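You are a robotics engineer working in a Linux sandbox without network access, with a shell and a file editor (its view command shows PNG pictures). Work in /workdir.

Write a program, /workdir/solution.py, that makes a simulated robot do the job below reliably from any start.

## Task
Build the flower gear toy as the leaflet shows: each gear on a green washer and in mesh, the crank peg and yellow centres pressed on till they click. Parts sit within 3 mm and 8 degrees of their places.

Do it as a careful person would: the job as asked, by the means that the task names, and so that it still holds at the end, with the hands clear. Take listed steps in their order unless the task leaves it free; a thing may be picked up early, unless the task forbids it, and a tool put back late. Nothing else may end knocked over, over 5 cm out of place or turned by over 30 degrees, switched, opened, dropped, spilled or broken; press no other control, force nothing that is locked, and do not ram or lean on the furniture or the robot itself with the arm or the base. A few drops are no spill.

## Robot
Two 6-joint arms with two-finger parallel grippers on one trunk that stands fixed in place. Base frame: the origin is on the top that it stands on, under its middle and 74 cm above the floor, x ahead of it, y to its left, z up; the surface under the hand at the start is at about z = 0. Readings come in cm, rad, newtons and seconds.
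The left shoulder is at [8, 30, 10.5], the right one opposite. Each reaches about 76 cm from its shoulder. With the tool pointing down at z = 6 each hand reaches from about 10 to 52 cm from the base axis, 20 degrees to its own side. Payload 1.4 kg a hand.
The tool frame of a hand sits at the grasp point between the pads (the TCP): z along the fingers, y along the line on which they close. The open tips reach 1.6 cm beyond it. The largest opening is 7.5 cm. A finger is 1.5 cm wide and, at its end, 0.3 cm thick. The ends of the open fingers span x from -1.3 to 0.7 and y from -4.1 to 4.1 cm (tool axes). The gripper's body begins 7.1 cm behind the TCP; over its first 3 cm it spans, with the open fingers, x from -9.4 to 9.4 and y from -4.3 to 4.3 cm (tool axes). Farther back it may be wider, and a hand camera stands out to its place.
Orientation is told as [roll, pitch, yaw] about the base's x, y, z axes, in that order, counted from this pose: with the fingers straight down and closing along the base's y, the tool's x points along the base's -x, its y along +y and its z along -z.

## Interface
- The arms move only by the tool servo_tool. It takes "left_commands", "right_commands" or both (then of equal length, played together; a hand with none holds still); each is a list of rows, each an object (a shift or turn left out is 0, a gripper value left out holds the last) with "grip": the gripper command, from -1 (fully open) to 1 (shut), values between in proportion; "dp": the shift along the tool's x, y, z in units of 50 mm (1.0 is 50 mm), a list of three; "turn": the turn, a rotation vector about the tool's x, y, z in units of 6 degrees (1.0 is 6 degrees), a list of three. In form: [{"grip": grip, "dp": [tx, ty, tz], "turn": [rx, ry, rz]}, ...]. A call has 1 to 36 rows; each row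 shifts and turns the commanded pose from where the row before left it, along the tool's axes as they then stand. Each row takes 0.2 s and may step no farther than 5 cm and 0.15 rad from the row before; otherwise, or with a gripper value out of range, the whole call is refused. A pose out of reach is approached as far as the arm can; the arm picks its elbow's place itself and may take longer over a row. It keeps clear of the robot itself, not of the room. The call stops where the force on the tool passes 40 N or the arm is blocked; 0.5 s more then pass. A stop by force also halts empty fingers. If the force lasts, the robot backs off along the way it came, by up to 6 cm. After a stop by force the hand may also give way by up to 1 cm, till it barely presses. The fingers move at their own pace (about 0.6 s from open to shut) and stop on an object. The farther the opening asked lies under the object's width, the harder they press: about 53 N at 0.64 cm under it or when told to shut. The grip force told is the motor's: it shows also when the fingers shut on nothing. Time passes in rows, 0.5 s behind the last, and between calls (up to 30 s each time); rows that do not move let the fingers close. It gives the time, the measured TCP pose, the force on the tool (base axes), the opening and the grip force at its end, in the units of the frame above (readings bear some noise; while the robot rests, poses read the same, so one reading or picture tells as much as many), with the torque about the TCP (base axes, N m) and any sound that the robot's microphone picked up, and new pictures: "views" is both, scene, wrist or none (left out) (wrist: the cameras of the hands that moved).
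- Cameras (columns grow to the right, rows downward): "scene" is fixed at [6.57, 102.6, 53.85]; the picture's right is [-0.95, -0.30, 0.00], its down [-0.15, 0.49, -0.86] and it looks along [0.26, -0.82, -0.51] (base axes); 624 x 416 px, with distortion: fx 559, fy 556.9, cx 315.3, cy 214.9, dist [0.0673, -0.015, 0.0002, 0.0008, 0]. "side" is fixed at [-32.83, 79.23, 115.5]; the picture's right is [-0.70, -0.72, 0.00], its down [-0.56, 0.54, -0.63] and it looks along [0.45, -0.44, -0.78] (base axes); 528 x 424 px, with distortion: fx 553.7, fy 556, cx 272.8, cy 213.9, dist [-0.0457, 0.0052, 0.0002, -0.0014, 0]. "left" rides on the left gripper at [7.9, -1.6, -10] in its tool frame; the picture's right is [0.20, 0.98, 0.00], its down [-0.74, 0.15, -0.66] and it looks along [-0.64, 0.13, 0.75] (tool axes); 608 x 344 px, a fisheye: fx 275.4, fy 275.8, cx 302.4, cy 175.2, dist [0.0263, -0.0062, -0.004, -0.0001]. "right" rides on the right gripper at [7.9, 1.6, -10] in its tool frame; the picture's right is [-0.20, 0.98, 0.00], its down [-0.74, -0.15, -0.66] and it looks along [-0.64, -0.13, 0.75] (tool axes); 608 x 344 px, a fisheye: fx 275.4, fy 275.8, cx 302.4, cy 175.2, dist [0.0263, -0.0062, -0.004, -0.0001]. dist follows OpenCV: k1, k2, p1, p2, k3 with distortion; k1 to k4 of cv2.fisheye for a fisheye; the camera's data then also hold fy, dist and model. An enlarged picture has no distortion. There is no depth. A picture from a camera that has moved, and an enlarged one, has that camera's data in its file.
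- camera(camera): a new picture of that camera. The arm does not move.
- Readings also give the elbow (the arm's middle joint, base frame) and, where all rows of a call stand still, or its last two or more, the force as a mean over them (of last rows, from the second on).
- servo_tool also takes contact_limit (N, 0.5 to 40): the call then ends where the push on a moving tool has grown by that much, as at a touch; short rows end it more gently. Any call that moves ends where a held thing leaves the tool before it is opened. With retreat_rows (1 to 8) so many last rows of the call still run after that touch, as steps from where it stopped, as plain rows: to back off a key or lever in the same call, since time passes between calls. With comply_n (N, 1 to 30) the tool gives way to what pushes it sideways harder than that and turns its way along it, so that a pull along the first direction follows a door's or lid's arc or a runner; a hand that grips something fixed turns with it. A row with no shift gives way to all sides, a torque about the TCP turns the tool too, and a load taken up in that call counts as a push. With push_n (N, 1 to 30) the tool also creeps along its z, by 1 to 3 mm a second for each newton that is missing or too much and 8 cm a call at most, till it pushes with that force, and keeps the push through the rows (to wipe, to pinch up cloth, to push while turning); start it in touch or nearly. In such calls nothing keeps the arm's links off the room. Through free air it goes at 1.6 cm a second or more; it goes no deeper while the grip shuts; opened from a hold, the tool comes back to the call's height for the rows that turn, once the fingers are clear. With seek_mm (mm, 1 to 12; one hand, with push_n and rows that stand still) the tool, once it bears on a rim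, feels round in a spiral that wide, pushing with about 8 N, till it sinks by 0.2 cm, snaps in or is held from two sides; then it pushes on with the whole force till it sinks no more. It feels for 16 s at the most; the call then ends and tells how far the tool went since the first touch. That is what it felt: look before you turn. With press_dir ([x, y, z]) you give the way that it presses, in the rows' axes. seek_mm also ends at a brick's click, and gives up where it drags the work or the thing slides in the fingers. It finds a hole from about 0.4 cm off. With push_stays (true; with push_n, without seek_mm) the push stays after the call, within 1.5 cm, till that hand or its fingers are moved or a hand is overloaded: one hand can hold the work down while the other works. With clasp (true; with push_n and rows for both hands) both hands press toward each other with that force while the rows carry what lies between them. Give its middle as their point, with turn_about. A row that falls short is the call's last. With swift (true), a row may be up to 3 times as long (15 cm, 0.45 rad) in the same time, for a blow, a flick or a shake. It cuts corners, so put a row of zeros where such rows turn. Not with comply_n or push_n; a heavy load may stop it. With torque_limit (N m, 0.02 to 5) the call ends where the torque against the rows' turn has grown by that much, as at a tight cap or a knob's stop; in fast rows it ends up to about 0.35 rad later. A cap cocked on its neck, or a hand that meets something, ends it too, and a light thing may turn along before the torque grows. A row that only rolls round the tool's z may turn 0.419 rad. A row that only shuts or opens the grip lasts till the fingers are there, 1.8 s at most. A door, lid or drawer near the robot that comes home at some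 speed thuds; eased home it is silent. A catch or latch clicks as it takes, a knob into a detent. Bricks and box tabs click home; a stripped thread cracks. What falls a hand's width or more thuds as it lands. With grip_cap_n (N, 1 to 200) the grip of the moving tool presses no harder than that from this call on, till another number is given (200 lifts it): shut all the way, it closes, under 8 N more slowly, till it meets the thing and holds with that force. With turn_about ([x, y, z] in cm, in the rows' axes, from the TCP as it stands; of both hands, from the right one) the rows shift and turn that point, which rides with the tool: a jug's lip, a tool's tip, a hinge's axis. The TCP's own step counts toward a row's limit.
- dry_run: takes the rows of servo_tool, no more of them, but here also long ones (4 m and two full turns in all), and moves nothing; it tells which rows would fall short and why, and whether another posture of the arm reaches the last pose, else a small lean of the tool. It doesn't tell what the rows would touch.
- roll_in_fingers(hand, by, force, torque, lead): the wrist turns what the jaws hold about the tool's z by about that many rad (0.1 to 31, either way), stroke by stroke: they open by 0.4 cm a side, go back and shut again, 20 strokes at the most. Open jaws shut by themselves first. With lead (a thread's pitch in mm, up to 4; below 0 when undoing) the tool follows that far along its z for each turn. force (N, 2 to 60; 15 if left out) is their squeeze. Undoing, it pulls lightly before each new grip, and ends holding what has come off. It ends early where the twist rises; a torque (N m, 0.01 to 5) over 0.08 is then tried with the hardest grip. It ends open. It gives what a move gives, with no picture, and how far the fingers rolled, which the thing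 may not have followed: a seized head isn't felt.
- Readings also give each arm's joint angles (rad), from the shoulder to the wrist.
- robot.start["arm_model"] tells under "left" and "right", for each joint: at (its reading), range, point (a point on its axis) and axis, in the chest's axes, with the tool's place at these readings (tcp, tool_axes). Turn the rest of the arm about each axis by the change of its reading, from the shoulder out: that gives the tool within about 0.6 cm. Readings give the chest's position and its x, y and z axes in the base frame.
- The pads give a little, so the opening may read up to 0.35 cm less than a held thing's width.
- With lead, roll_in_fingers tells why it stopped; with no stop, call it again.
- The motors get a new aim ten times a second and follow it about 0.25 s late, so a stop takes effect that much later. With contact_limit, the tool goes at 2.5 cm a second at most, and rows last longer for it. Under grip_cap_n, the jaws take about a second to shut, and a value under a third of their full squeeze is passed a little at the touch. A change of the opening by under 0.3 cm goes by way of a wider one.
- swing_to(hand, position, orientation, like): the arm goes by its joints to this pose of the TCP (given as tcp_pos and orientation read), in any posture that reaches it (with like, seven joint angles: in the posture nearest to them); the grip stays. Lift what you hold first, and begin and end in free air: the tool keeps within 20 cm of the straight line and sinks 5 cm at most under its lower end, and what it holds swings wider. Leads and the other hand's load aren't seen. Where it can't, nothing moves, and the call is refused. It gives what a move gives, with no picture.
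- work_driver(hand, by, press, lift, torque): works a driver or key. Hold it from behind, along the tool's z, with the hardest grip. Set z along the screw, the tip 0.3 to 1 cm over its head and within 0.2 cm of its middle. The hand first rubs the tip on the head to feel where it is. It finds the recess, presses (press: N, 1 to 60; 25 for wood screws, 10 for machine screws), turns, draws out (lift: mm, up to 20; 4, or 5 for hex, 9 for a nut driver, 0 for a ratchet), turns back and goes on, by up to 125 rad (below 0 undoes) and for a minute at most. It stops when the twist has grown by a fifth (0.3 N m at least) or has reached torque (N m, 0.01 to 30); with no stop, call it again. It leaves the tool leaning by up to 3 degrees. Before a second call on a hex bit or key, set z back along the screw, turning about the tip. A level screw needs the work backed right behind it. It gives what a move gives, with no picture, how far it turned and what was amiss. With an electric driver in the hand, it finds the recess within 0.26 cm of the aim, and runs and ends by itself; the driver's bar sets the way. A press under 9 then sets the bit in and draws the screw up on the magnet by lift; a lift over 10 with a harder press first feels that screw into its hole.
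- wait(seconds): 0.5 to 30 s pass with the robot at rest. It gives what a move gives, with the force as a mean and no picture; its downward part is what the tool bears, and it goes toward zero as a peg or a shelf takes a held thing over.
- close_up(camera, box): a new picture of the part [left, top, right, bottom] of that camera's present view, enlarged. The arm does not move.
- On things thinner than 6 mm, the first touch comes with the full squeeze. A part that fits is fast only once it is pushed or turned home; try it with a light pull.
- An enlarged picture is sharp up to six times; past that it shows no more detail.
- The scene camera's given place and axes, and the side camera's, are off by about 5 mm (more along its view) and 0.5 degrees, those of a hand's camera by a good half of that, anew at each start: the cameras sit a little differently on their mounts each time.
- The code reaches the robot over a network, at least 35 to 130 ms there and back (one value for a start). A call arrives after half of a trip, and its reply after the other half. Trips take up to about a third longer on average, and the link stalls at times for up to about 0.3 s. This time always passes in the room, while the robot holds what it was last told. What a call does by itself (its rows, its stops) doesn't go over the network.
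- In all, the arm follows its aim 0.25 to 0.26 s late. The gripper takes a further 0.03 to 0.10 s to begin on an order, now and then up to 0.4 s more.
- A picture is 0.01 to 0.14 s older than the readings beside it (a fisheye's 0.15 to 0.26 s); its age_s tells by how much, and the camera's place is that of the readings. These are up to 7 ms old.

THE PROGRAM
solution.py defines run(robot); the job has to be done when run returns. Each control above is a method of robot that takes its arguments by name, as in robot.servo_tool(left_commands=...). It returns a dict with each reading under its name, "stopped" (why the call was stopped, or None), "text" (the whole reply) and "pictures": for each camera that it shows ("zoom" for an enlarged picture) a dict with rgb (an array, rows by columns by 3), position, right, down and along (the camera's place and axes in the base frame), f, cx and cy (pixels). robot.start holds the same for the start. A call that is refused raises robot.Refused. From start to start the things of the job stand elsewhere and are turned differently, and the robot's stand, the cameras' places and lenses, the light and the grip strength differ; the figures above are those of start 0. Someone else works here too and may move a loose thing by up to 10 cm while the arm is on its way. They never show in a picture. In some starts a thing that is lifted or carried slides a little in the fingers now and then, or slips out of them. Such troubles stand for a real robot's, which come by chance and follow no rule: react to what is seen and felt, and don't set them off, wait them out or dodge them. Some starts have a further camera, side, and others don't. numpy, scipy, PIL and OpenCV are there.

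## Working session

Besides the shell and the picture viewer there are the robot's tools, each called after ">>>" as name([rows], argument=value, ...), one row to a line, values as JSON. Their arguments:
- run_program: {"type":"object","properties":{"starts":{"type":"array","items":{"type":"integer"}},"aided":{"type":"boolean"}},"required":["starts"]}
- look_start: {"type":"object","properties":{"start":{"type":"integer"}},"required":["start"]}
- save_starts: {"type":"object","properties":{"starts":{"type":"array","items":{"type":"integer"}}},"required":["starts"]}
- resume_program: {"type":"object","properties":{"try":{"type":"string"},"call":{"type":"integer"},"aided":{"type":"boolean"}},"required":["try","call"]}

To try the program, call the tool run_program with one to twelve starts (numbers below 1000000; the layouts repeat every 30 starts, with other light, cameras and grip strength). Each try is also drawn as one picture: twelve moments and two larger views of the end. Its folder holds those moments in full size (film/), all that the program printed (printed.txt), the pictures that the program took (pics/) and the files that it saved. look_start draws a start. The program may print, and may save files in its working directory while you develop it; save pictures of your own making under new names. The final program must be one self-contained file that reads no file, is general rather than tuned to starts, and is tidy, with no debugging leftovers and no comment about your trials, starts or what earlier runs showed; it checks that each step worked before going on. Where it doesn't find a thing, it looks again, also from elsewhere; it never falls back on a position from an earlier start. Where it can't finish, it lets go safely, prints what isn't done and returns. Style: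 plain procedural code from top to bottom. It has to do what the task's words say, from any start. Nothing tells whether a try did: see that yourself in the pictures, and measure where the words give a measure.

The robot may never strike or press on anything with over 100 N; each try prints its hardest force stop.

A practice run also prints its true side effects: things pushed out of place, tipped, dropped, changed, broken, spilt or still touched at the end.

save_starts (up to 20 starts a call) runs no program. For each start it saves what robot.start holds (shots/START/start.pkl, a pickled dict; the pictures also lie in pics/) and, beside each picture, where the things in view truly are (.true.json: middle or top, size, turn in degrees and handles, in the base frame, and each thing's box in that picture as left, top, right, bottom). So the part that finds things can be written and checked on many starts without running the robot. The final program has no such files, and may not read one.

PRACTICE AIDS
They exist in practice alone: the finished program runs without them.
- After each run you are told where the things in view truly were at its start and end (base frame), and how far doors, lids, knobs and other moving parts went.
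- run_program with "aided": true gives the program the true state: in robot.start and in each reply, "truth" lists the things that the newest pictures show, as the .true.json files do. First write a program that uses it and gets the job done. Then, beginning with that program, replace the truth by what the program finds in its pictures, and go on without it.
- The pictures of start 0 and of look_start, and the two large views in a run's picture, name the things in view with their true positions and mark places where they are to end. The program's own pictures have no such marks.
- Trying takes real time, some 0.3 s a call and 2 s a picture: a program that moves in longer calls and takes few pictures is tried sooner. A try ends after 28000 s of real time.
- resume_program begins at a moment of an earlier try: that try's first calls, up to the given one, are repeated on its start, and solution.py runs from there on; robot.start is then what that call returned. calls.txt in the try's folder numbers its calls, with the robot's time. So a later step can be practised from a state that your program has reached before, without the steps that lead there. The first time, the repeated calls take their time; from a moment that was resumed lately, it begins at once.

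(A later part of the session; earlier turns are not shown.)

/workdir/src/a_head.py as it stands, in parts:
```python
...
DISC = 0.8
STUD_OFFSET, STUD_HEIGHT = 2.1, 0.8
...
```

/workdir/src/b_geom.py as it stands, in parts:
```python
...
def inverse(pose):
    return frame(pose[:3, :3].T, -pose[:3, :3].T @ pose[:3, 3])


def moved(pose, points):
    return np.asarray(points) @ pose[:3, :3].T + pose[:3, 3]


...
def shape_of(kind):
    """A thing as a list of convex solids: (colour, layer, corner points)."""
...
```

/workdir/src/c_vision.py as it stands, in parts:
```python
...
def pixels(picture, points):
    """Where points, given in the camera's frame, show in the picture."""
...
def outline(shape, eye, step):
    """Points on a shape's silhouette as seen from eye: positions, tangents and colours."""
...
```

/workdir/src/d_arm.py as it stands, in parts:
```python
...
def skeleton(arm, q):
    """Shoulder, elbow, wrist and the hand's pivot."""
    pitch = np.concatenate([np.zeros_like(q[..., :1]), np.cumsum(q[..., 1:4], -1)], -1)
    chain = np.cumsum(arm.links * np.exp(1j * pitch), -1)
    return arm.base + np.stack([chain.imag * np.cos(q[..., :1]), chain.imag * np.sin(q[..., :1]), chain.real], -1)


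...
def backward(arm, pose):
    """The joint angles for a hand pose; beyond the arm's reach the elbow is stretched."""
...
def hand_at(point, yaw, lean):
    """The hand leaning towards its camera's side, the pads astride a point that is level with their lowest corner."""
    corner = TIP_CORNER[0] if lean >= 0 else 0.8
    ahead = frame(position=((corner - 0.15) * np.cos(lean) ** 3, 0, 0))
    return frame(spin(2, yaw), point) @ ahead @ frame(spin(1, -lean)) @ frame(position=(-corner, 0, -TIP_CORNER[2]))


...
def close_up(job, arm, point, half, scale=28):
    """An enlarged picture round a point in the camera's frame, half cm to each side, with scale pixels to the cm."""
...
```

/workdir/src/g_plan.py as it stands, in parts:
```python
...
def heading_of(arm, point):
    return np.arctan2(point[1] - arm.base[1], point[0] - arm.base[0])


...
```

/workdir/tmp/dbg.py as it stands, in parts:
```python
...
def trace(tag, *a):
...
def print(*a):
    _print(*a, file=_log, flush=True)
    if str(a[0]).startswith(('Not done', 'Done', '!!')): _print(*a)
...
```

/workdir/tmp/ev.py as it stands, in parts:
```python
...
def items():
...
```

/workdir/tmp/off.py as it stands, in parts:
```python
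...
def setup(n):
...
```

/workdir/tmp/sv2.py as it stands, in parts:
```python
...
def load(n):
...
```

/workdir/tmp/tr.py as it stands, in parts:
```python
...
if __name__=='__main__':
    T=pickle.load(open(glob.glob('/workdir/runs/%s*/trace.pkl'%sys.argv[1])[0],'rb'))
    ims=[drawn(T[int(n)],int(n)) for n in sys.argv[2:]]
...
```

View /workdir/tmp/a.png

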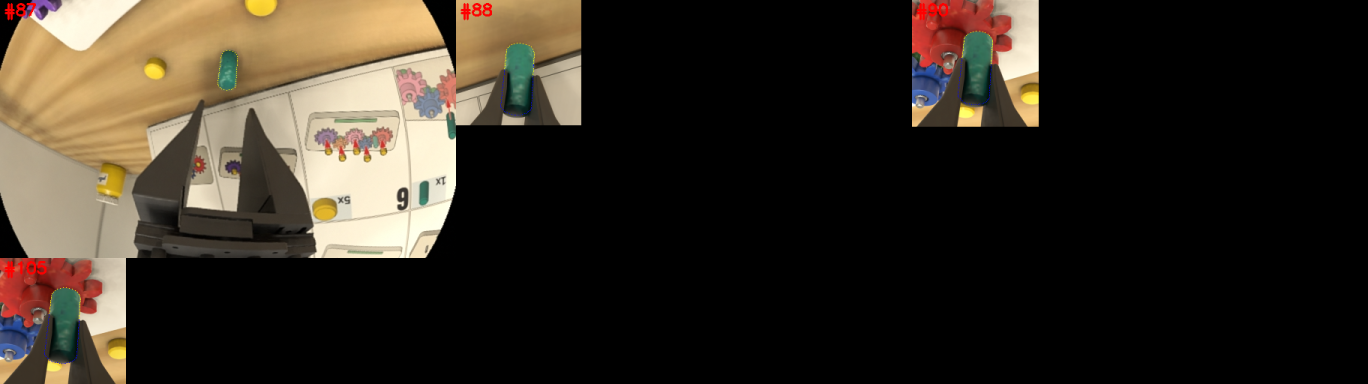

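```bash
cd /workdir/tmp; cat > big.py <<'E'
from tr import *
T=pickle.load(open(glob.glob('/workdir/runs/%s*/trace.pkl'%sys.argv[1])[0],'rb'))
ims=[]
for n in sys.argv[2:]:
    t=T[int(n)];_,kind,pic,pose=t[:4];im=pic['rgb'][:,:,::-1];k=400/max(im.shape[:2]);im=cv2.resize(im,None,fx=k,fy=k,interpolation=cv2.INTER_CUBIC);c=np.zeros((400,400,3),np.uint8);c[:im.shape[0],:im.shape[1]]=im[:400,:400]
    P,D,C=outline(shape_of(kind),inverse(pose)[:3,3],0.2)
    for u in pixels(pic,moved(pose,P)): cv2.circle(c,tuple(np.round((u+.5)*k-.5).astype(int)),1,(0,255,255),-1)
    if kind=='red':
        u=pixels(pic,moved(pose,[STUD_OFFSET,0,DISC+.8]));cv2.circle(c,tuple(np.round((u+.5)*k-.5).astype(int)),4,(255,255,0),1)
    cv2.putText(c,'#'+n,(5,20),0,.7,(255,0,0),2);ims.append(c)
while len(ims)%4: ims.append(np.zeros_like(ims[0]))
cv2.imwrite('/workdir/tmp/a.png',np.vstack([np.hstack(ims[i:i+4]) for i in range(0,len(ims),4)]))
E
python3 big.py 027_start51 84 88 91 94 112 116 122 125; awk '/== placed blue/{f=1} f' ../runs/027_start51/log.txt | grep "board\|mounted red\|route" | cut -c1-150 | head -24
```

```text
   route 0 99 [ 1.61 16.82] 1.61 [12.67  6.02] 6.02
   route 0 99 [17.44  1.5 ] 1.5 [ 6.16 10.85] 6.16
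   board 0.67 0.67 [0. 0. 0.]
  #83 sight board len 97.3 share 0.84 noise 0.20 d [0.02 1.34 0.13] [ 0.04 -0.09  0.36]
   mounted red [-0.01 -0.03  0.01] [ 0.13 -0.13  0.03]
   route 0 99 [2.54 4.15] 1.7 [10.7  13.71] 10.7
   board 0.1 0.08 [ 0.    2.   -0.24]
   route None 99 [4.72 1.04] 1.04 [13.58 14.12] 13.58
   route 0 99 [3.99 1.  ] 1.0 [12.19 11.21] 11.21
   board 0.6 0.49 [ 0.   -0.25  0.  ]
  #89 sight board len 49.3 share 0.41 noise 0.91 d [ 0.1  -3.93 -0.38] [-0.55 -0.19  0.99]
   mounted red [ 0.    0.1  -0.01] [-0.45 -0.   -7.78]
   board 0.62 0.62 [ 0.   -0.25  0.  ]
  #92 sight board len 96.6 share 0.81 noise 0.20 d [-0.31 -1.72  0.1 ] [-0.04  0.03  1.39]
   mounted red [-0.02 -0.01  0.01] [-0.04 -0.18 -3.44]
   board 0.66 0.66 [0. 0. 0.]
  #95 sight board len 95.6 share 0.80 noise 0.20 d [-0.09 -0.13  0.32] [-0.02 -0.05  0.55]
   mounted red [-0.02 -0.02  0.01] [ 0.04 -0.15 -1.7 ]
   board 0.64 0.64 [0. 0. 0.]
  #98 sight board len 95.1 share 0.80 noise 0.20 d [ 0.32 -0.19  0.31] [-0.02 -0.07  0.29]
   mounted red [-0.01 -0.03  0.01] [ 0.03 -0.22 -2.07]
   board 0.63 0.63 [0.   0.25 0.  ]
  #101 sight board len 94.7 share 0.79 noise 0.20 d [0.05 0.04 0.31] [-0.01 -0.11  0.18]
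   mounted red [-0.01 -0.03  0.01] [ 0.07 -0.15 -2.6 ]
```

View /workdir/tmp/a.png

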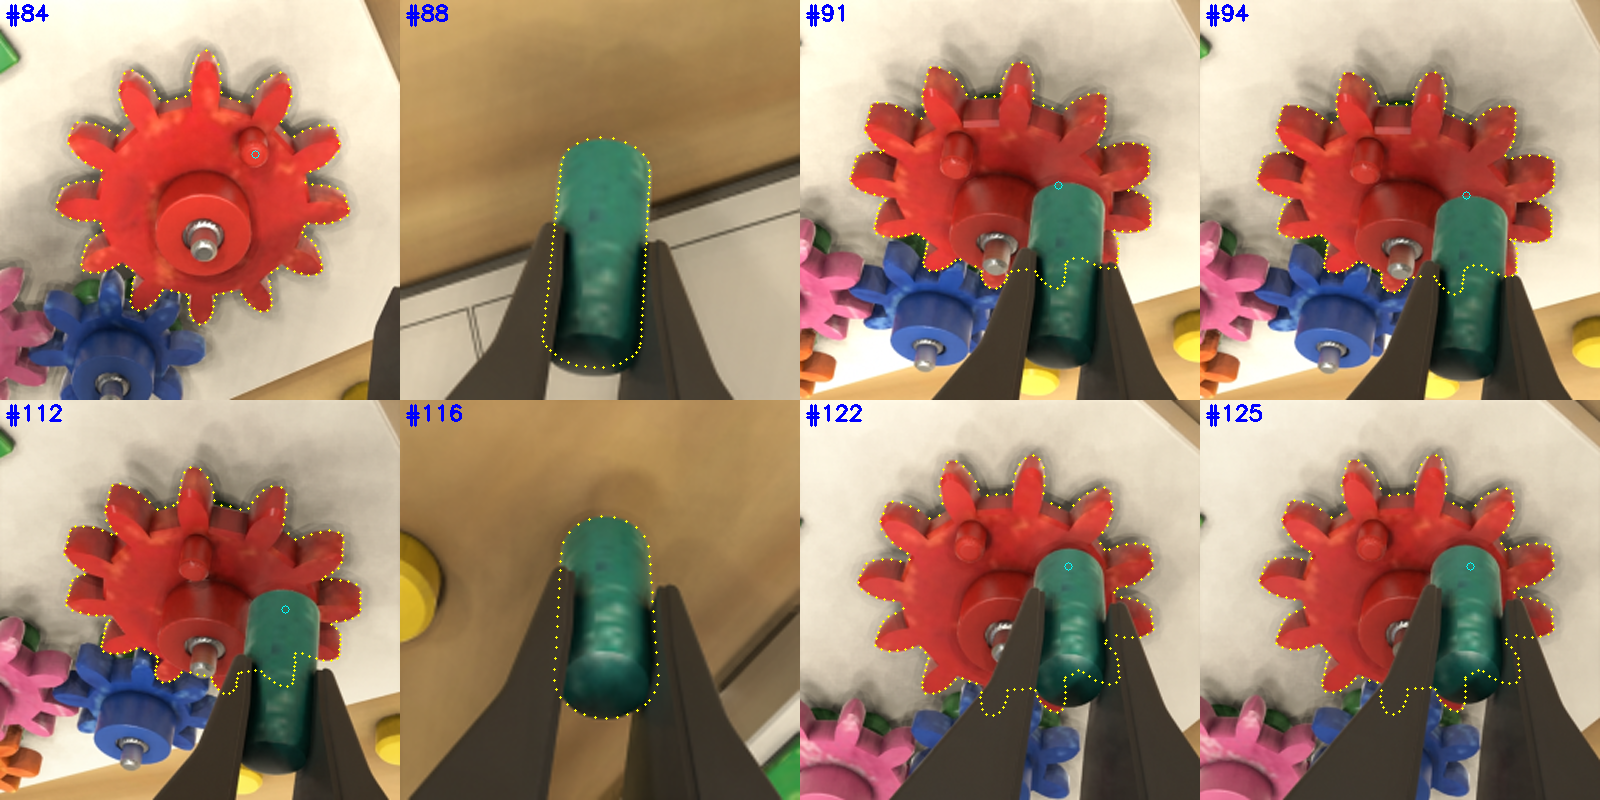

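```bash
cd /workdir; sed -n 290,308p runs/027_start51/calls.txt | cut -c1-150; cat > solution.py <<'E'
import numpy as np, cv2
def run(robot):
    print({k: v for k, v in robot.start.items() if k.startswith('left')})
    p = robot.close_up(camera='scene', box=[170, 110, 410, 290])['pictures']['zoom']
    cv2.imwrite('z_scene.png', p['rgb'][:, :, ::-1])
    try:
        p = robot.camera(camera='side')['pictures']['side']; cv2.imwrite('z_side.png', p['rgb'][:, :, ::-1])
    except Exception as e: print(e)
    p = robot.camera(camera='right')['pictures']['right']; cv2.imwrite('z_right.png', p['rgb'][:, :, ::-1])
E
```

```text
290 550.8 s servo_tool
291 551.1 s dry_run
292 554.3 s servo_tool
293 555.2 s close_up
294 556.0 s dry_run
295 558.6 s servo_tool
296 559.6 s dry_run
297 561.2 s servo_tool
298 563.6 s servo_tool
299 565.4 s servo_tool
300 567.0 s servo_tool
301 569.0 s servo_tool
302 573.2 s servo_tool
303 575.1 s servo_tool
304 575.2 s close_up
305 575.7 s dry_run
306 578.8 s servo_tool
307 580.6 s servo_tool
308 581.1 s close_up
```

>>> resume_program(try="027_start51", call=300)

```text
start 51: the program ran to its end; ended at 565 s after 3 calls; force stops 1, the hardest at 40 N; side effects: none; picture: runs/028_start51/film.png
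truly, at the start (base frame, cm): gear board middle [32.5, 1.5, 2.9], turned -86.0 degrees; leaf washer middle [13.8, -0.6, 0.5], turned 96.0 degrees; petal gear middle [29.9, 43.5, 1.0], turned -165.0 degrees; leaf washer middle [32.8, -18.7, 0.5], turned 82.0 degrees; petal gear middle [14.4, 17.0, 1.0], turned 159.0 degrees; leaf washer middle [15.7, -27.9, 0.5], turned 62.0 degrees; petal gear middle [40.0, 25.7, 1.0], turned 20.0 degrees; leaf washer middle [21.6, 4.6, 0.5], turned -103.0 degrees; petal gear middle [23.4, 25.7, 1.0], turned 89.0 degrees; leaf washer middle [18.4, -8.6, 0.5], turned 81.0 degrees; petal gear middle [50.4, 35.9, 1.0], turned -176.0 degrees; flower centre middle [43.1, 10.2, 0.6], turned 119.0 degrees; flower centre middle [19.0, -3.5, 0.6], turned -49.0 degrees; flower centre middle [43.4, 3.2, 0.6], turned 10.0 degrees; flower centre middle [45.7, -7.7, 0.6], turned 123.0 degrees; flower centre middle [21.8, -16.0, 0.6], turned -29.0 degrees
truly, at the end (base frame, cm): gear board middle [32.5, 1.5, 2.9], turned -86.0 degrees; leaf washer middle [34.5, 5.5, 2.8], turned 121.0 degrees; petal gear middle [31.6, 9.5, 4.2], turned 121.0 degrees; leaf washer middle [34.7, -1.9, 2.8], turned 138.0 degrees; petal gear middle [34.4, 5.4, 4.2], turned 156.0 degrees; leaf washer middle [32.5, -6.4, 2.8], turned 61.0 degrees; petal gear middle [31.9, 1.6, 4.2], turned -76.0 degrees; leaf washer middle [31.5, 9.4, 2.8], turned -56.0 degrees; petal gear middle [34.8, -2.0, 4.2], turned 3.0 degrees; petal gear middle [50.4, 35.9, 1.0], turned -176.0 degrees; flower centre middle [43.1, 10.2, 0.6], turned 119.0 degrees; flower centre middle [19.0, -3.5, 0.6], turned -49.0 degrees; flower centre middle [43.4, 3.2, 0.6], turned 10.0 degrees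; flower centre middle [45.7, -7.7, 0.6], turned 123.0 degrees; flower centre middle [21.8, -16.0, 0.6], turned -29.0 degrees; crank peg middle [47.6, -1.0, 1.7], turned 121.0 degrees
{'left_tcp_pos': [47.92, 0.01, 1.91], 'left_orientation': [0.0, -0.286, -0.712], 'left_wrist_force': [0.6, 0.1, -0.2], 'left_mean force': [-0.19, -0.01, 0.16], 'left_torque': [0.03, 0.05, -0.03], 'left_grip_width': 3.16, 'left_finger_force': 0.1, 'left_joint angles': [0.62, 0.97, 0.0, 0.81, 1.077, 1.545, -0.087], 'left_elbow': [25.48, 16.07, 25.47], "left joints allow a turn about the tool's z of": [1.92, -2.094]}
```

```bash
cd /workdir/runs/028_start51; ls; python3 -c "
import cv2,numpy as np,os
a=cv2.imread('z_scene.png');print(a.shape)
ims=[cv2.resize(cv2.imread(f),None,fx=560/cv2.imread(f).shape[0],fy=560/cv2.imread(f).shape[0]) for f in ('z_scene.png','z_side.png','z_right.png') if os.path.exists(f)]
cv2.imwrite('/workdir/tmp/a.png',np.hstack(ims[:2]))"
```

```text
calls.txt
film
film.png
pics
printed.txt
solution.py
z_right.png
z_scene.png
z_side.png
(414, 624, 3)
```

View /workdir/tmp/a.png

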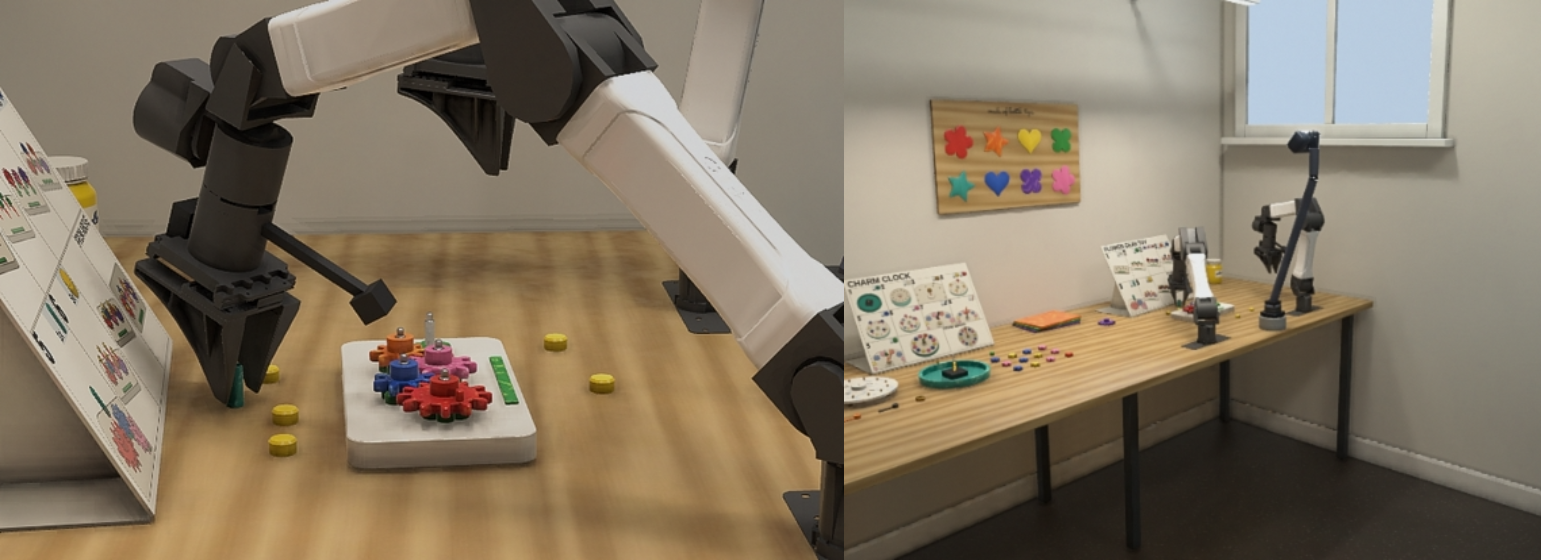

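```bash
cd /workdir/runs/027_start51; ls pics | sed -n 1,400p | tr '\n' ' ' | cut -c1-200; echo; ls pics | wc -l; ls pics | grep -v json | tail -50 | tr '\n' ' '; ls film
```

```text
000_left.json 000_left.png 000_right.json 000_right.png 000_scene.json 000_scene.png 000_side.json 000_side.png 001_zoom.json 001_zoom.png 003_left.json 003_left.png 004_zoom.json 004_zoom.png 005_lef

352
386_zoom.png 396_left.png 397_zoom.png 398_zoom.png 407_left.png 408_zoom.png 409_zoom.png 420_left.png 421_zoom.png 422_zoom.png 429_left.png 430_zoom.png 431_zoom.png 443_left.png 444_zoom.png 452_left.png 454_left.png 459_left.png 460_zoom.png 463_left.png 464_zoom.png 465_zoom.png 466_left.png 468_zoom.png 469_zoom.png 475_left.png 476_zoom.png 477_zoom.png 487_left.png 488_zoom.png 489_zoom.png 499_left.png 500_zoom.png 501_zoom.png 510_left.png 511_zoom.png 512_zoom.png 519_left.png 520_zoom.png 521_zoom.png 528_left.png 529_zoom.png 530_zoom.png 540_left.png 541_zoom.png 542_zoom.png 553_left.png 554_zoom.png 562_left.png 564_left.png 00_0s.png
01_49s.png
02_79s.png
03_113s.png
04_161s.png
05_226s.png
06_284s.png
07_393s.png
08_540s.png
09_701s.png
10_779s.png
11_876s.png
```

```bash
cd /workdir/runs/027_start51; ls pics | grep -v json | awk -F_ '$1>305 && $1<345' | tr '\n' ' '; python3 - <<'E'
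import cv2,glob,numpy as np,re,json
fs=[f for f in sorted(glob.glob('pics/*_left.png')) if 312<int(f[5:8])<345][:6]
ims=[cv2.putText(cv2.imread(f),f[5:8],(5,20),0,.7,(0,0,255),2) for f in fs]
cv2.imwrite('/workdir/tmp/a.png',np.vstack([np.hstack(ims[:3]),np.hstack(ims[3:6])]))
E
```

```text
306_right.png 308_right.png 317_right.png 318_zoom.png 321_right.png 322_zoom.png 331_right.png 332_zoom.png 336_left.png 337_zoom.png 339_left.png 341_left.png 342_left.png Traceback (most recent call last):
  File "<stdin>", line 4, in <module>
    return _nx.concatenate(arrs, 0, dtype=dtype, casting=casting)
           ~~~~~~~~~~~~~~~^^^^^^^^^^^^^^^^^^^^^^^^^^^^^^^^^^^^^^^
ValueError: all the input array dimensions except for the concatenation axis must match exactly, but along dimension 1, the array at index 0 has size 1824 and the array at index 1 has size 608
```

View /workdir/tmp/a.png

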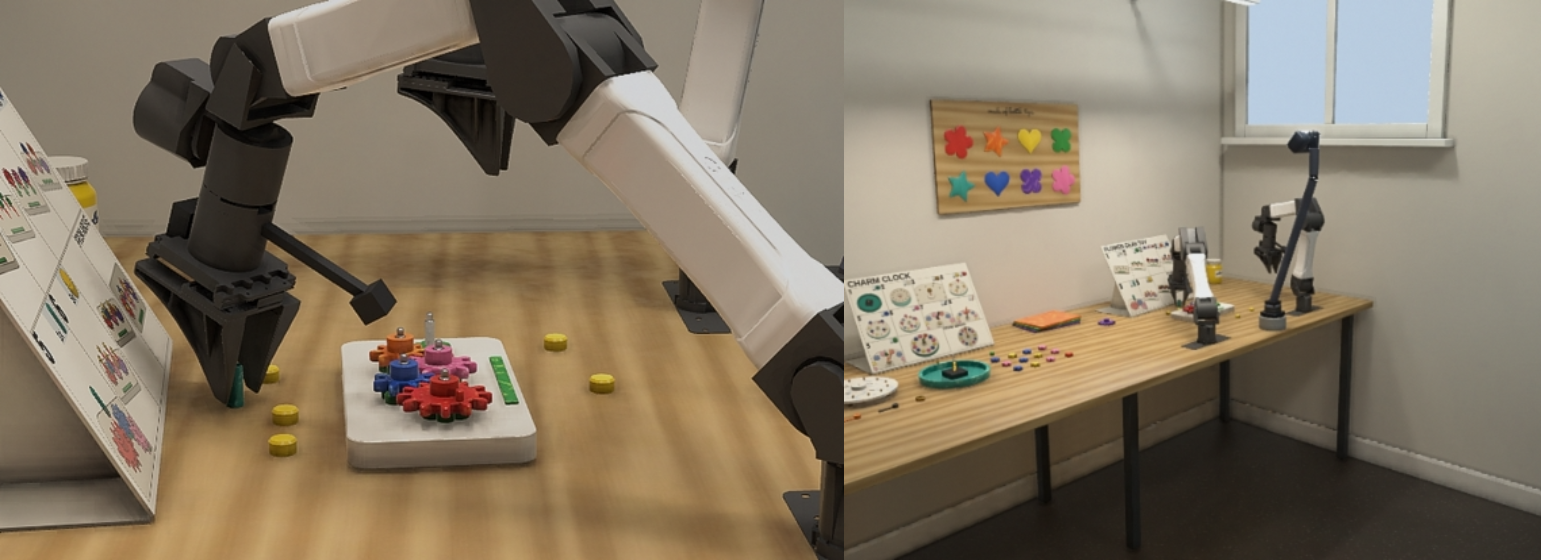

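```bash
cd /workdir/runs/027_start51; python3 - <<'E'
import cv2,glob,numpy as np,re,json
fs=[f for f in sorted(glob.glob('pics/*_left.png')) if 330<int(f[5:8])<365][:6]
ims=[cv2.putText(cv2.imread(f),f[5:8],(5,20),0,.7,(0,0,255),2) for f in fs]
cv2.imwrite('/workdir/tmp/a.png',np.vstack([np.hstack(ims[:3]),np.hstack(ims[3:6])]))
E
```

```text
(no output)
```

View /workdir/tmp/a.png

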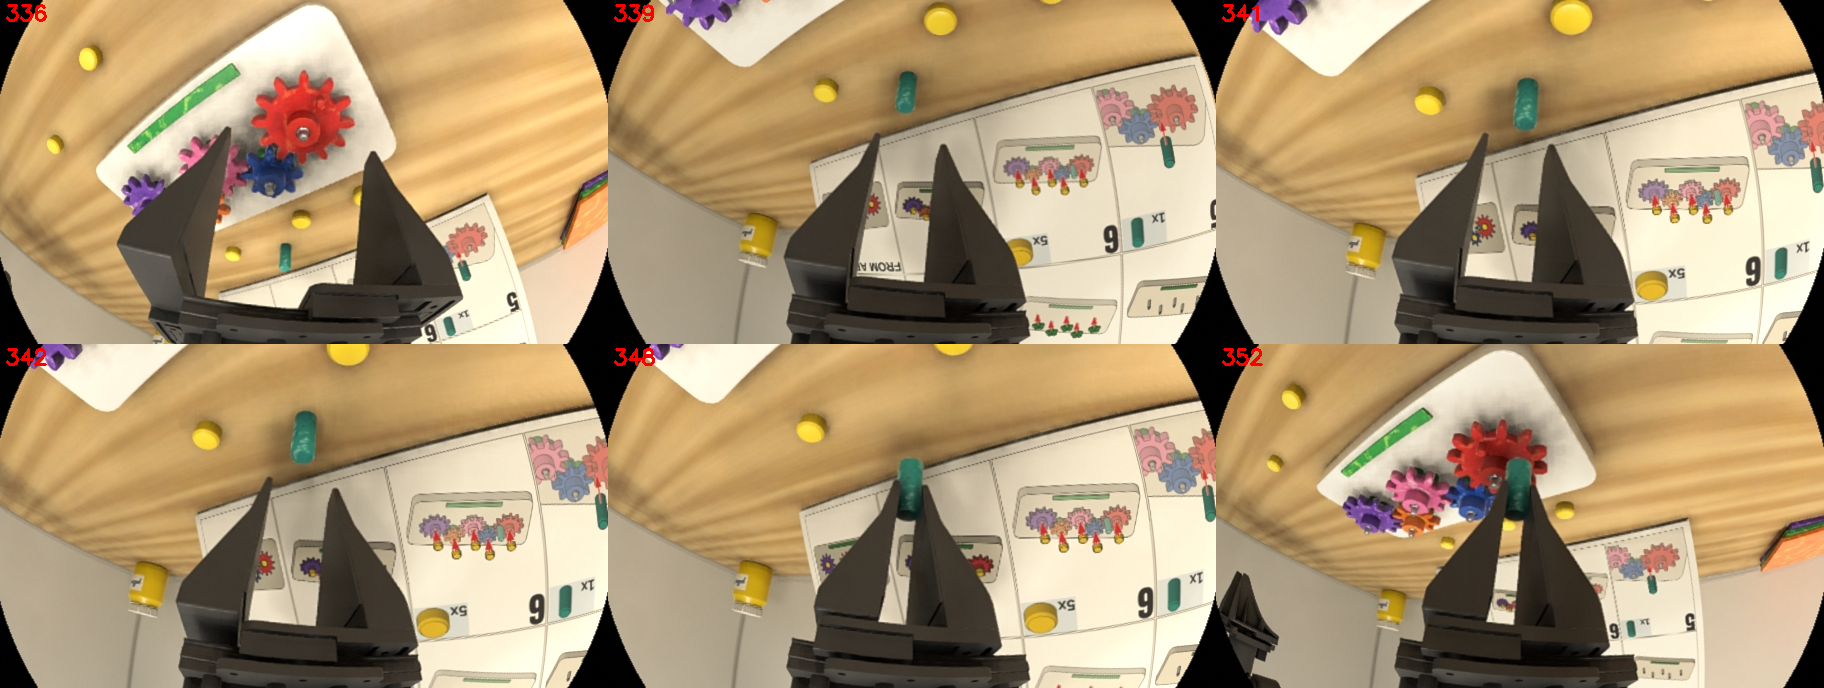

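```bash
cd /workdir; for f in runs/02[5-7]_*/log.txt; do echo "$(basename $(dirname $f)) $(grep -B3 -m1 'located teal held' $f | grep -o 'lag \[[^]]*\]' | head -2 | tr '\n' ' ' | sed 's/  */ /g') $(grep -m1 'located teal held' $f | cut -c21-) $(grep -m1 '  held teal' $f | cut -c13-33) $(awk '/mount teal/{f=1} /== placed teal/{f=0} f&&/sunk/{printf "%s ", $0}' $f | sed 's/sunk//g; s/pin 0.8//g; s/  */ /g' | cut -c1-70)"; done; grep -c . /dev/null; grep "search\|go failed\|== placed\| plan " runs/027_start56/log.txt | cut -c1-110 | sed -n 12,75p
```

```text
025_start17 lag [ 6 8 18 -16 8 5] lag [ 5 1 14 -10 8 5]   0.33 [-0.12  0.06  0.  ]  [-0.06  0.    0.38]   [0.04 0.01 0.21] 
025_start19 lag [-4 -9 27 -9 17 9] lag [-4 -9 20 -5 13 7]   0.44 [ 0.06 -0.06  0.  ]  [-0.13  0.04  0.11]   [0.03 0.03 0.19] 
025_start36 lag [ 5 -17 4 -5 8 6] lag [ 1 -7 1 -3 7 5]   0.43 [0.36 0.   0.  ]  [-0.09  0.   -0.3 ]   [ 0.03 -0.01 0.2 ] [-0.08 0.05 0.21] [0.13 0. 0.21] 
025_start38 lag [ 6 3 8 -7 5 9] lag [ 5 3 7 -7 3 2]   0.49 [-0.06 -0.12  0.  ]  [ 0.04 -0.04  0.06]   [0.04 0.02 0.29] 
025_start4 lag [ 4 -3 -35 16 4 6] lag [ 1 5 -43 24 0 1]   0.38 [-0.06 -0.06  0.  ]  [0.27 0.05 0.07] [ 0  [0.06 0.01 0.22] 
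025_start40 lag [ 1 12 2 -5 10 10] lag [ 0 13 -5 1 9 6]   0.3 [-0.06  0.    0.  ]  [0.11 0.   0.12] [ -  [ 0.03 -0.04 0.49] 
025_start41 lag [ 0 13 -1 -1 10 5] lag [-1 7 -5 0 5 3]   0.29 [-0.18  0.06  0.  ]  [0.15 0.   0.18] [ -  [-0.08 0.12 0.08] 
025_start7 lag [-2 10 3 -3 11 12] lag [-4 7 3 -2 11 11]   0.48 [-0.06  0.    0.  ]  [-0.    0.04  0.15]   [-0.13 0.09 0.5 ] [ 0.02 -0.02 0.22] 
026_start19 lag [ 2 7 7 -1 12 13] lag [-1 1 12 -4 10 10]   0.45 [ 0.   -0.12  0.  ]  [-0.22  0.03  0.17]   [0.01 0.04 0.23] 
026_start38 lag [ 8 18 -1 1 8 6] lag [ 4 12 1 -2 5 6]   0.52 [ 0.   -0.06  0.  ]  [-0.   -0.03  0.19]   [0.09 0. 0.21] 
026_start40 lag [ 5 5 4 4 8 10] lag [ 2 1 3 5 4 11]   0.34 [-0.12  0.12  0.  ]  [-0.23  0.    0.26]   [-0.2 -0.02 0.47] 
026_start42 lag [ 7 16 -3 -6 5 5] lag [ 7 15 -3 -6 3 5]   0.44 [-0.06  0.12  0.  ]  [ 0.13 -0.04  0.1 ]   [-0.01 0.1 0.48] 
026_start43 lag [ 7 10 2 -6 0 8] lag [ 2 4 1 -3 2 7]   0.33 [-0.06  0.18  0.  ]  [0.03 0.   0.2 ] [ -  [-0.04 0. 0.01] 
026_start44 lag [ 1 12 3 7 11 10] lag [ 0 1 -2 10 7 9]   0.47 [0.   0.06 0.  ]  [-0.15  0.03  0.41]   [ 0. -0.11 0.43] 
026_start45 lag [ 5 6 4 -4 4 9] lag [ 4 5 4 -5 4 4]   0.46 [0.   0.06 0.  ]  [ 0.09 -0.01  0.37]   [-0.1 -0. 0.47] 
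026_start46 lag [ 0 18 -1 -7 13 10] lag [ 0 17 -7 -1 9 9]   0.49 [-0.12 -0.06  0.  ]  [0.07 0.04 0.05] [ 0  [0.08 0.02 0.23] 
027_start48 lag [11 6 -8 5 5 3] lag [ 8 5 -8 5 7 0]   0.44 [-0.06 -0.06  0.  ]  [0.11 0.04 0.22] [-0  [0.02 0.07 0.29] 
027_start50 lag [ 10 21 7 -21 4 -4] lag [ 11 13 6 -20 2 -3]   0.3 [-0.18  0.12  0.  ]  [0.18 0.   0.09] [ -  [-0. 0.06 0.29] 
027_start51 lag [ 10 -17 4 -5 5 1] lag [ 5 -8 20 -14 0 0]   0.46 [ 0.72 -0.42  0.  ]  [ 0.3   0.08 -0.29]   [-0.05 0.07 -0.38] [-0.14 -0.02 -0.37] [ 0.08 0.03 -0.4 ] [-0.07 0.08
027_start52 lag [ 7 14 -9 2 7 8] lag [ 5 13 -17 9 4 3]   0.38 [-0.06  0.12  0.  ]  [ 0.18 -0.02  0.58]   [-0.02 0.08 0.21] 
027_start53 lag [ 7 6 14 -7 5 6] lag [ 5 6 13 -6 5 5]   0.4 [-0.3  -0.06  0.  ]  [-0.17 -0.02  0.09]   [ 0.13 -0.05 0.49] 
027_start55 lag [ 7 12 6 -5 8 10] lag [ 7 8 7 -3 9 6]   0.44 [0.   0.18 0.  ]  [ 0.   -0.02  0.23]   [0.04 0.03 0.22] 
027_start56 lag [ 4 18 -1 1 8 8] lag [ 1 17 -6 5 5 2]   0.4 [0.12 0.12 0.  ]  [ 0.06 -0.02  0.14]   [0.02 0.11 0.2 ] 
027_start57 lag [ 5 14 4 -5 6 6] lag [ 4 10 1 -6 1 6]   0.45 [-0.12 -0.    0.  ]  [0.13 0.05 0.19] [-0  [-0.12 0.04 0.48] [ 0.17 -0.02 0.46] 
027_start58 lag [ 5 14 2 -6 8 7] lag [ 1 10 0 -2 8 2]   0.44 [-0.06  0.12  0.  ]  [0.08 0.04 0.23] [ -  [ 0.08 -0.06 0.22] 
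027_start59 lag [ 6 11 -1 -9 3 8] lag [ 5 9 0 -4 4 3]   0.42 [0.   0.06 0.  ]  [ 0.04 -0.03  0.18]   [-0.16 -0.13 0.45] [-0.08 -0.05 0.55] [0.01 0.03 0.36] 
0
   plan green [ 42.49 -38.17] right 1.5 lean 0 yaw 13 None
   plan green [ 42.71 -38.33] right 1.1 lean 0 yaw 13 None
== placed green 168s -0.07 turn 0.3 true None
   plan green [ 34.21 -46.57] right 1.6 lean 0 yaw -6 None
   plan green [ 34.31 -46.45] right 1.2 lean 0 yaw -6 None
== placed green 199s -0.1 turn 0.4 true None
   search green [  4. -28.   0.]
   search green [18. 14.  0.]
   search green [ 4. 28.  0.]
! go failed left [ 4.11 28.11  8.9 ]
! go failed left [ 4.11 28.11  8.9 ]
! go failed left [ 4.11 28.11  8.9 ]
   search green [  4. -42.   0.]
   search green [32. 28.  0.]
   search green [ 18. -28.   0.]
   search green [ 4. 14.  0.]
   search green [32.  0.  0.]
   search green [18.  0.  0.]
   search green [ 32. -28.   0.]
   search green [  4. -14.   0.]
   search green [60. 28.  0.]
   search green [ 18. -14.   0.]
   search green [ 46. -42.   0.]
   search green [-10. -28.   0.]
   search green [-10.  14.   0.]
   plan green [ 13.23 -38.17] right 5.5 lean -14 yaw 57 None
   plan green [ 13.12 -38.32] right 4.9 lean -14 yaw 58 None
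== placed green 336s -0.11 turn 0.3 true None
   plan purple [12.96  8.61] right 0.4 lean 0 yaw 0 None
   plan purple [12.95  8.43] right 0.0 lean 0 yaw 0 None
== placed purple 368s -0.03 turn 0.2 true None
   plan pink [31.18 23.06] left 2.4 lean 0 yaw 0 [27.  6.  0.]
   plan pink [31.28 23.22] left 2.0 lean 0 yaw 0 [27.  6.  0.]
   plan pink [27.    5.98] right 0.8 lean 0 yaw -63 None
   plan pink [27.29  6.15] right 0.0 lean 0 yaw 0 None
== placed pink 450s 0.03 turn -1.7 true None
   plan red [17.5  -6.61] right 0.4 lean 0 yaw 0 None
   plan red [17.47 -6.68] right 0.2 lean 0 yaw -41 None
== placed red 480s -0.02 turn -0.6 true None
   plan orange [55.18 15.16] left 4.1 lean 10 yaw 60 [27.  6.  0.]
   plan orange [55.55 15.1 ] left 3.8 lean 10 yaw 60 [27.  6.  0.]
! go failed left [55.26 14.82  4.6 ]
   plan orange [55.55 15.1 ] left 4.2 lean 10 yaw 50 [27.  6.  0.]
   search orange [62.55 15.1   0.  ]
   search orange [55.55 22.1   0.  ]
   search orange [48.55 15.1   0.  ]
   search orange [55.55  8.1   0.  ]
   search orange [  4. -28.   0.]
   search orange [18. 14.  0.]
   search orange [ 4. 28.  0.]
! go failed left [ 4.11 28.11  8.9 ]
! go failed left [ 4.11 28.11  8.9 ]
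! go failed left [ 4.11 28.11  8.9 ]
   search orange [  4. -42.   0.]
   search orange [32. 28.  0.]
   search orange [ 18. -28.   0.]
   search orange [ 4. 14.  0.]
   search orange [32.  0.  0.]
   search orange [18.  0.  0.]
   search orange [ 32. -28.   0.]
   search orange [  4. -14.   0.]
   search orange [60. 28.  0.]
   search orange [ 18. -14.   0.]
   search orange [ 46. -42.   0.]
```

```bash
cd /workdir; grep -A22 -m1 "plan orange" runs/027_start56/log.txt | cut -c1-190; echo ...; grep -B14 -m1 "== placed orange" runs/027_start56/log.txt | head -1;  grep "plan orange" runs/027_start56/log.txt; grep -B7 -A3 "go failed" runs/027_start48/log.txt runs/027_start57/log.txt -h | cut -c1-150; grep -B12 -A3 "pick failed" runs/027_start50/log.txt | cut -c1-150
```

```text
   plan orange [55.18 15.16] left 4.1 lean 10 yaw 60 [27.  6.  0.]
   route 0 99 [1.5  7.95] 1.5 [11.43  6.18] 6.18
      . 495s c290 r lag [-3 -2  0  3  1 -4] w 3.00 F [2. 0. 1.]  
   route 0 99 [21.7   1.14] 1.14 [ 5.98 19.5 ] 5.98
      . 499s c292 l lag [-1  4  3 -4  6  0] w 3.03 F [-2.  1. -1.]  
   board 0.0 0.0 [ 0.    0.   -0.07]
   plan orange [55.55 15.1 ] left 3.8 lean 10 yaw 60 [27.  6.  0.]
   route 0 99 [1.28 0.93] 0.93 [19.49 18.65] 18.65
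      . 510s c294 l lag [ -1  52 -13 152  -5  -3] w 3.06 F [-7.  3. -2.]  
! go failed left [55.26 14.82  4.6 ]
   plan orange [55.55 15.1 ] left 4.2 lean 10 yaw 50 [27.  6.  0.]
   route 0 99 [0.33 1.26] 0.29 [19.41 20.07] 19.41
      . 523s c297 l lag [ -1 -29  17 -19   6  -6] w 3.00 F [ 6. -3.  2.]  
   board 0.0 0.0 [ 0.    0.   -0.07]
   search orange [62.55 15.1   0.  ]
   route None 99 [1.27 1.99] 1.26 [19.97 22.28] 19.97
      . 526s c299 l lag [  5 -19   5  -7 -16  -8] w 7.46 F [ 4. -1.  1.]  
   board 0.0 0.0 [ 0.    0.   -0.24]
   search orange [55.55 22.1   0.  ]
   route None 99 [1.14 5.43] 1.14 [22.29 14.16] 14.16
      . 529s c301 l lag [  5  11 -10  10  -5  -4] w 7.46 F [-3.  0. -1.]  
   board 0.01 0.0 [-9.25 11.75 -0.24]
   search orange [48.55 15.1   0.  ]
...
      . 732s c417 r lag [ 0 21 -5  3 12 11] w 1.97 F [-0. -1.  0.]  
   plan orange [55.18 15.16] left 4.1 lean 10 yaw 60 [27.  6.  0.]
   plan orange [55.55 15.1 ] left 3.8 lean 10 yaw 60 [27.  6.  0.]
   plan orange [55.55 15.1 ] left 4.2 lean 10 yaw 50 [27.  6.  0.]
   plan orange [56.83 14.65] left 4.6 lean 32 yaw 20 [27.  6.  0.]
   plan orange [56.62 14.67] left 4.2 lean 32 yaw 20 [27.  6.  0.]
   plan orange [27.37  5.6 ] right 1.8 lean 0 yaw 57 None
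   plan orange [27.77  5.2 ] right 1.1 lean 0 yaw 0 None
   mounted green [ 0.05 -0.03 -0.07] [-0.27  0.01  0.01]
== placed green 164s -0.07 turn 0.0 true None
   plan green [49.77 -4.25] right 3.8 lean 10 yaw 15 [30.  0.  0.]
   route 0 99 [1.61 6.27] 1.61 [11.16  6.13] 6.13
      . 178s c85 l lag [ 1 -2  1  5  0 -7] w 4.35 F [ 1. -0.  1.]  
   route 0 99 [2.79 6.34] 2.79 [ 6.18 10.12] 6.18
      . 182s c87 r lag [  0  26 -51  32  -1   1] w 4.98 F [-1. -1. -0.]  
! go failed right [48.42 -5.6   9.01]
   route None 99 [6.04 6.33] 6.04 [10.66 10.67] 10.44
      . 185s c90 r lag [  4  12 -20   8  -8 -10] w 4.98 F [2. 0. 1.]  
   board 0.09 0.08 [-0.25  0.75 -0.14]
--
   plan yellow [49.24  5.38] left 1.2 lean 10 yaw -20 None
   route 0 99 [0.61 7.56] 0.61 [ 9.23 17.94] 9.03
      . 697s c384 l lag [  6  11 -22   4  -7 -10] w 3.57 F [-1.  1. -0.]  
   board 0.05 -0.0 [ 7.    6.75 -0.24]
   plan yellow [49.13  5.08] left 0.8 lean 10 yaw -20 None
   route None 99 [7.35 1.02] 1.02 [17.83 12.4 ] 12.4
      . 700s c386 l lag [  3  30 -50  34   6   2] w 3.57 F [-5.  3. -2.]  
! go failed left [48.87  5.39  3.9 ]
   plan yellow [49.13  5.08] left 1.2 lean 10 yaw -30 None
   route None 99 [0.74 7.48] 0.74 [12.75 18.18] 12.75
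      . 704s c389 l lag [  6 -16   8  -7 -10  -9] w 3.57 F [ 4. -2.  1.]  
--
  #57 sight pink len 15.5 share 0.55 noise 0.35 d [-0.06  0.22 -0.47] [-0.2   0.42  0.67]
   mounted pink [-0.01  0.01 -0.02] [-0.15  0.31  0.66]
== placed pink 377s -0.02 turn 0.7 true None
   phases red [0.]
   plan red [43.07 63.1 ] left 1.1 lean 10 yaw 0 None
   route 0 99 [1.56 5.43] 1.56 [ 9.12 11.68] 9.12
      . 382s c201 l lag [  5 -27  55 -27  -2  -1] w 3.01 F [-1. -0. -0.]  
! go failed left [41.64 61.82  9.01]
   route None 99 [5.58 5.43] 5.43 [11.22 11.42] 11.09
      . 385s c204 l lag [  3 -24  16  -9  -7  -7] w 3.01 F [-0. -1. -1.]  
   board 0.03 0.0 [-4.5  11.   -0.24]
   route 0 99 [10.98  5.42] 4.92 [6.23 7.58] 6.23
      . 377s c205 r lag [ 0  8 -1 -5 -4 -1] w 2.97 F [-1. -2. -1.]  
   board 0.09 0.09 [0.25 0.   0.  ]
   plan orange [29.57 11.41] right 1.3 lean 10 yaw 0 None
   route None 99 [5.48 1.02] 1.02 [7.81 6.71] 6.71
      . 379s c207 r lag [ -1  23  -7  -6 -11  -3] w 2.97 F [0. 1. 1.]  
   located orange loose 0.83 [-0.12  0.    0.  ]
  #62 sight orange len 17.5 share 0.82 noise 0.32 d [-1.49 -0.19  0.03] [-0.09  0.31  0.95]
      . 381s c208 r lag [ 14  24  14 -33   8   5] w 2.95 F [3. 2. 6.]  
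      . 383s c209 r lag [ 14  38  26 -50   7   6] w 2.95 F [ 4.  2. 11.]  
   touch 0.96 0.5 0.1
   astride [-0.11 -0.24  1.  ]
! pick failed False 2.95
      . 385s c210 r lag [  8  16  10 -16  10   4] w 2.95 F [2. 1. 4.]  
      . 386s c211 r lag [  8  16  11 -16  10   4] w 2.95 F [2. 1. 4.]  
      . 387s c212 r lag [  1  19 -15  10   0  -2] w 2.96 F [-4. -6. -2.]  
```

```bash
cd /workdir; grep "leaflet" runs/027_start56/log.txt; sed -n 291,298p runs/027_start56/calls.txt; cd tmp; python3 - <<'E'
from off import *
job=setup(26);arm=job.arms[0]
p=np.array([55.55,15.1,0]);h=heading_of(arm,p)
for z in (9,7,5,3,.8):
    q=backward(arm,hand_at(p+[0,0,z],h+np.radians(60),np.radians(10)));print(z,q,arm.high-q,q-arm.low, skeleton(arm,q)[3])
E
ls ../runs/027_start56/pics | grep left.png | awk -F_ '$1>320 && $1<350' | tr '\n' ' '
```

```text
   leaflet 0.91731787 [ 51. -13.] 0.0
   leaflet 0.93429446 [ 51. -13.] 2.0
291 494.8 s dry_run
292 498.7 s servo_tool
293 508.3 s dry_run
294 510.3 s servo_tool
295 520.8 s swing_to
296 520.9 s dry_run
297 523.3 s servo_tool
298 523.9 s dry_run
9 [-0.27  1.11  0.24  1.7   0.15  1.02] [ 2.86  0.95  2.81 -0.17  1.39  1.04] [2.74 2.64 0.2  3.24 1.69 3.08] [53.05 16.74 26.14]
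7 [-0.27  1.14  0.24  1.67  0.15  1.02] [ 2.86  0.92  2.81 -0.13  1.39  1.04] [2.74 2.68 0.2  3.21 1.69 3.08] [53.75 16.54 24.62]
5 [-0.27  1.18  0.24  1.64  0.15  1.02] [ 2.86  0.88  2.81 -0.1   1.39  1.04] [2.74 2.71 0.2  3.17 1.69 3.08] [54.42 16.35 23.02]
3 [-0.27  1.21  0.24  1.6   0.15  1.02] [ 2.86  0.85  2.81 -0.07  1.39  1.04] [2.74 2.75 0.2  3.14 1.69 3.08] [55.06 16.17 21.35]
0.8 [-0.27  1.25  0.24  1.56  0.15  1.02] [ 2.86  0.81  2.81 -0.03  1.39  1.04] [2.74 2.79 0.2  3.1  1.69 3.08] [55.72 15.99 19.43]
333_left.png 336_left.png 339_left.png 341_left.png 344_left.png 346_left.png 348_left.png 
```

```bash
cd /workdir/runs/027_start56; ls film; python3 - <<'E'
import cv2,glob,numpy as np,re,json
fs=['pics/333_left.png','pics/336_left.png','pics/339_left.png']
ims=[cv2.putText(cv2.imread(f),f[5:8],(5,20),0,.7,(0,0,255),2) for f in fs]
s=[cv2.resize(cv2.imread(f),(608,405)) for f in ['pics/000_scene.png',sorted(glob.glob('film/*'))[7],sorted(glob.glob('film/*'))[11]]]
cv2.imwrite('/workdir/tmp/a.png',np.vstack([np.hstack(ims),np.hstack(s)]))
for f in fs: print(json.load(open(f[:-3]+'json'))['position'])
E
```

```text
00_0s.png
01_46s.png
02_83s.png
03_123s.png
04_176s.png
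05_250s.png
06_319s.png
07_448s.png
08_621s.png
09_766s.png
10_895s.png
11_1036s.png
[45.04, 2.71, 15.63]
[51.1, 5.63, 14.44]
[43.69, 4.37, 14.53]
```

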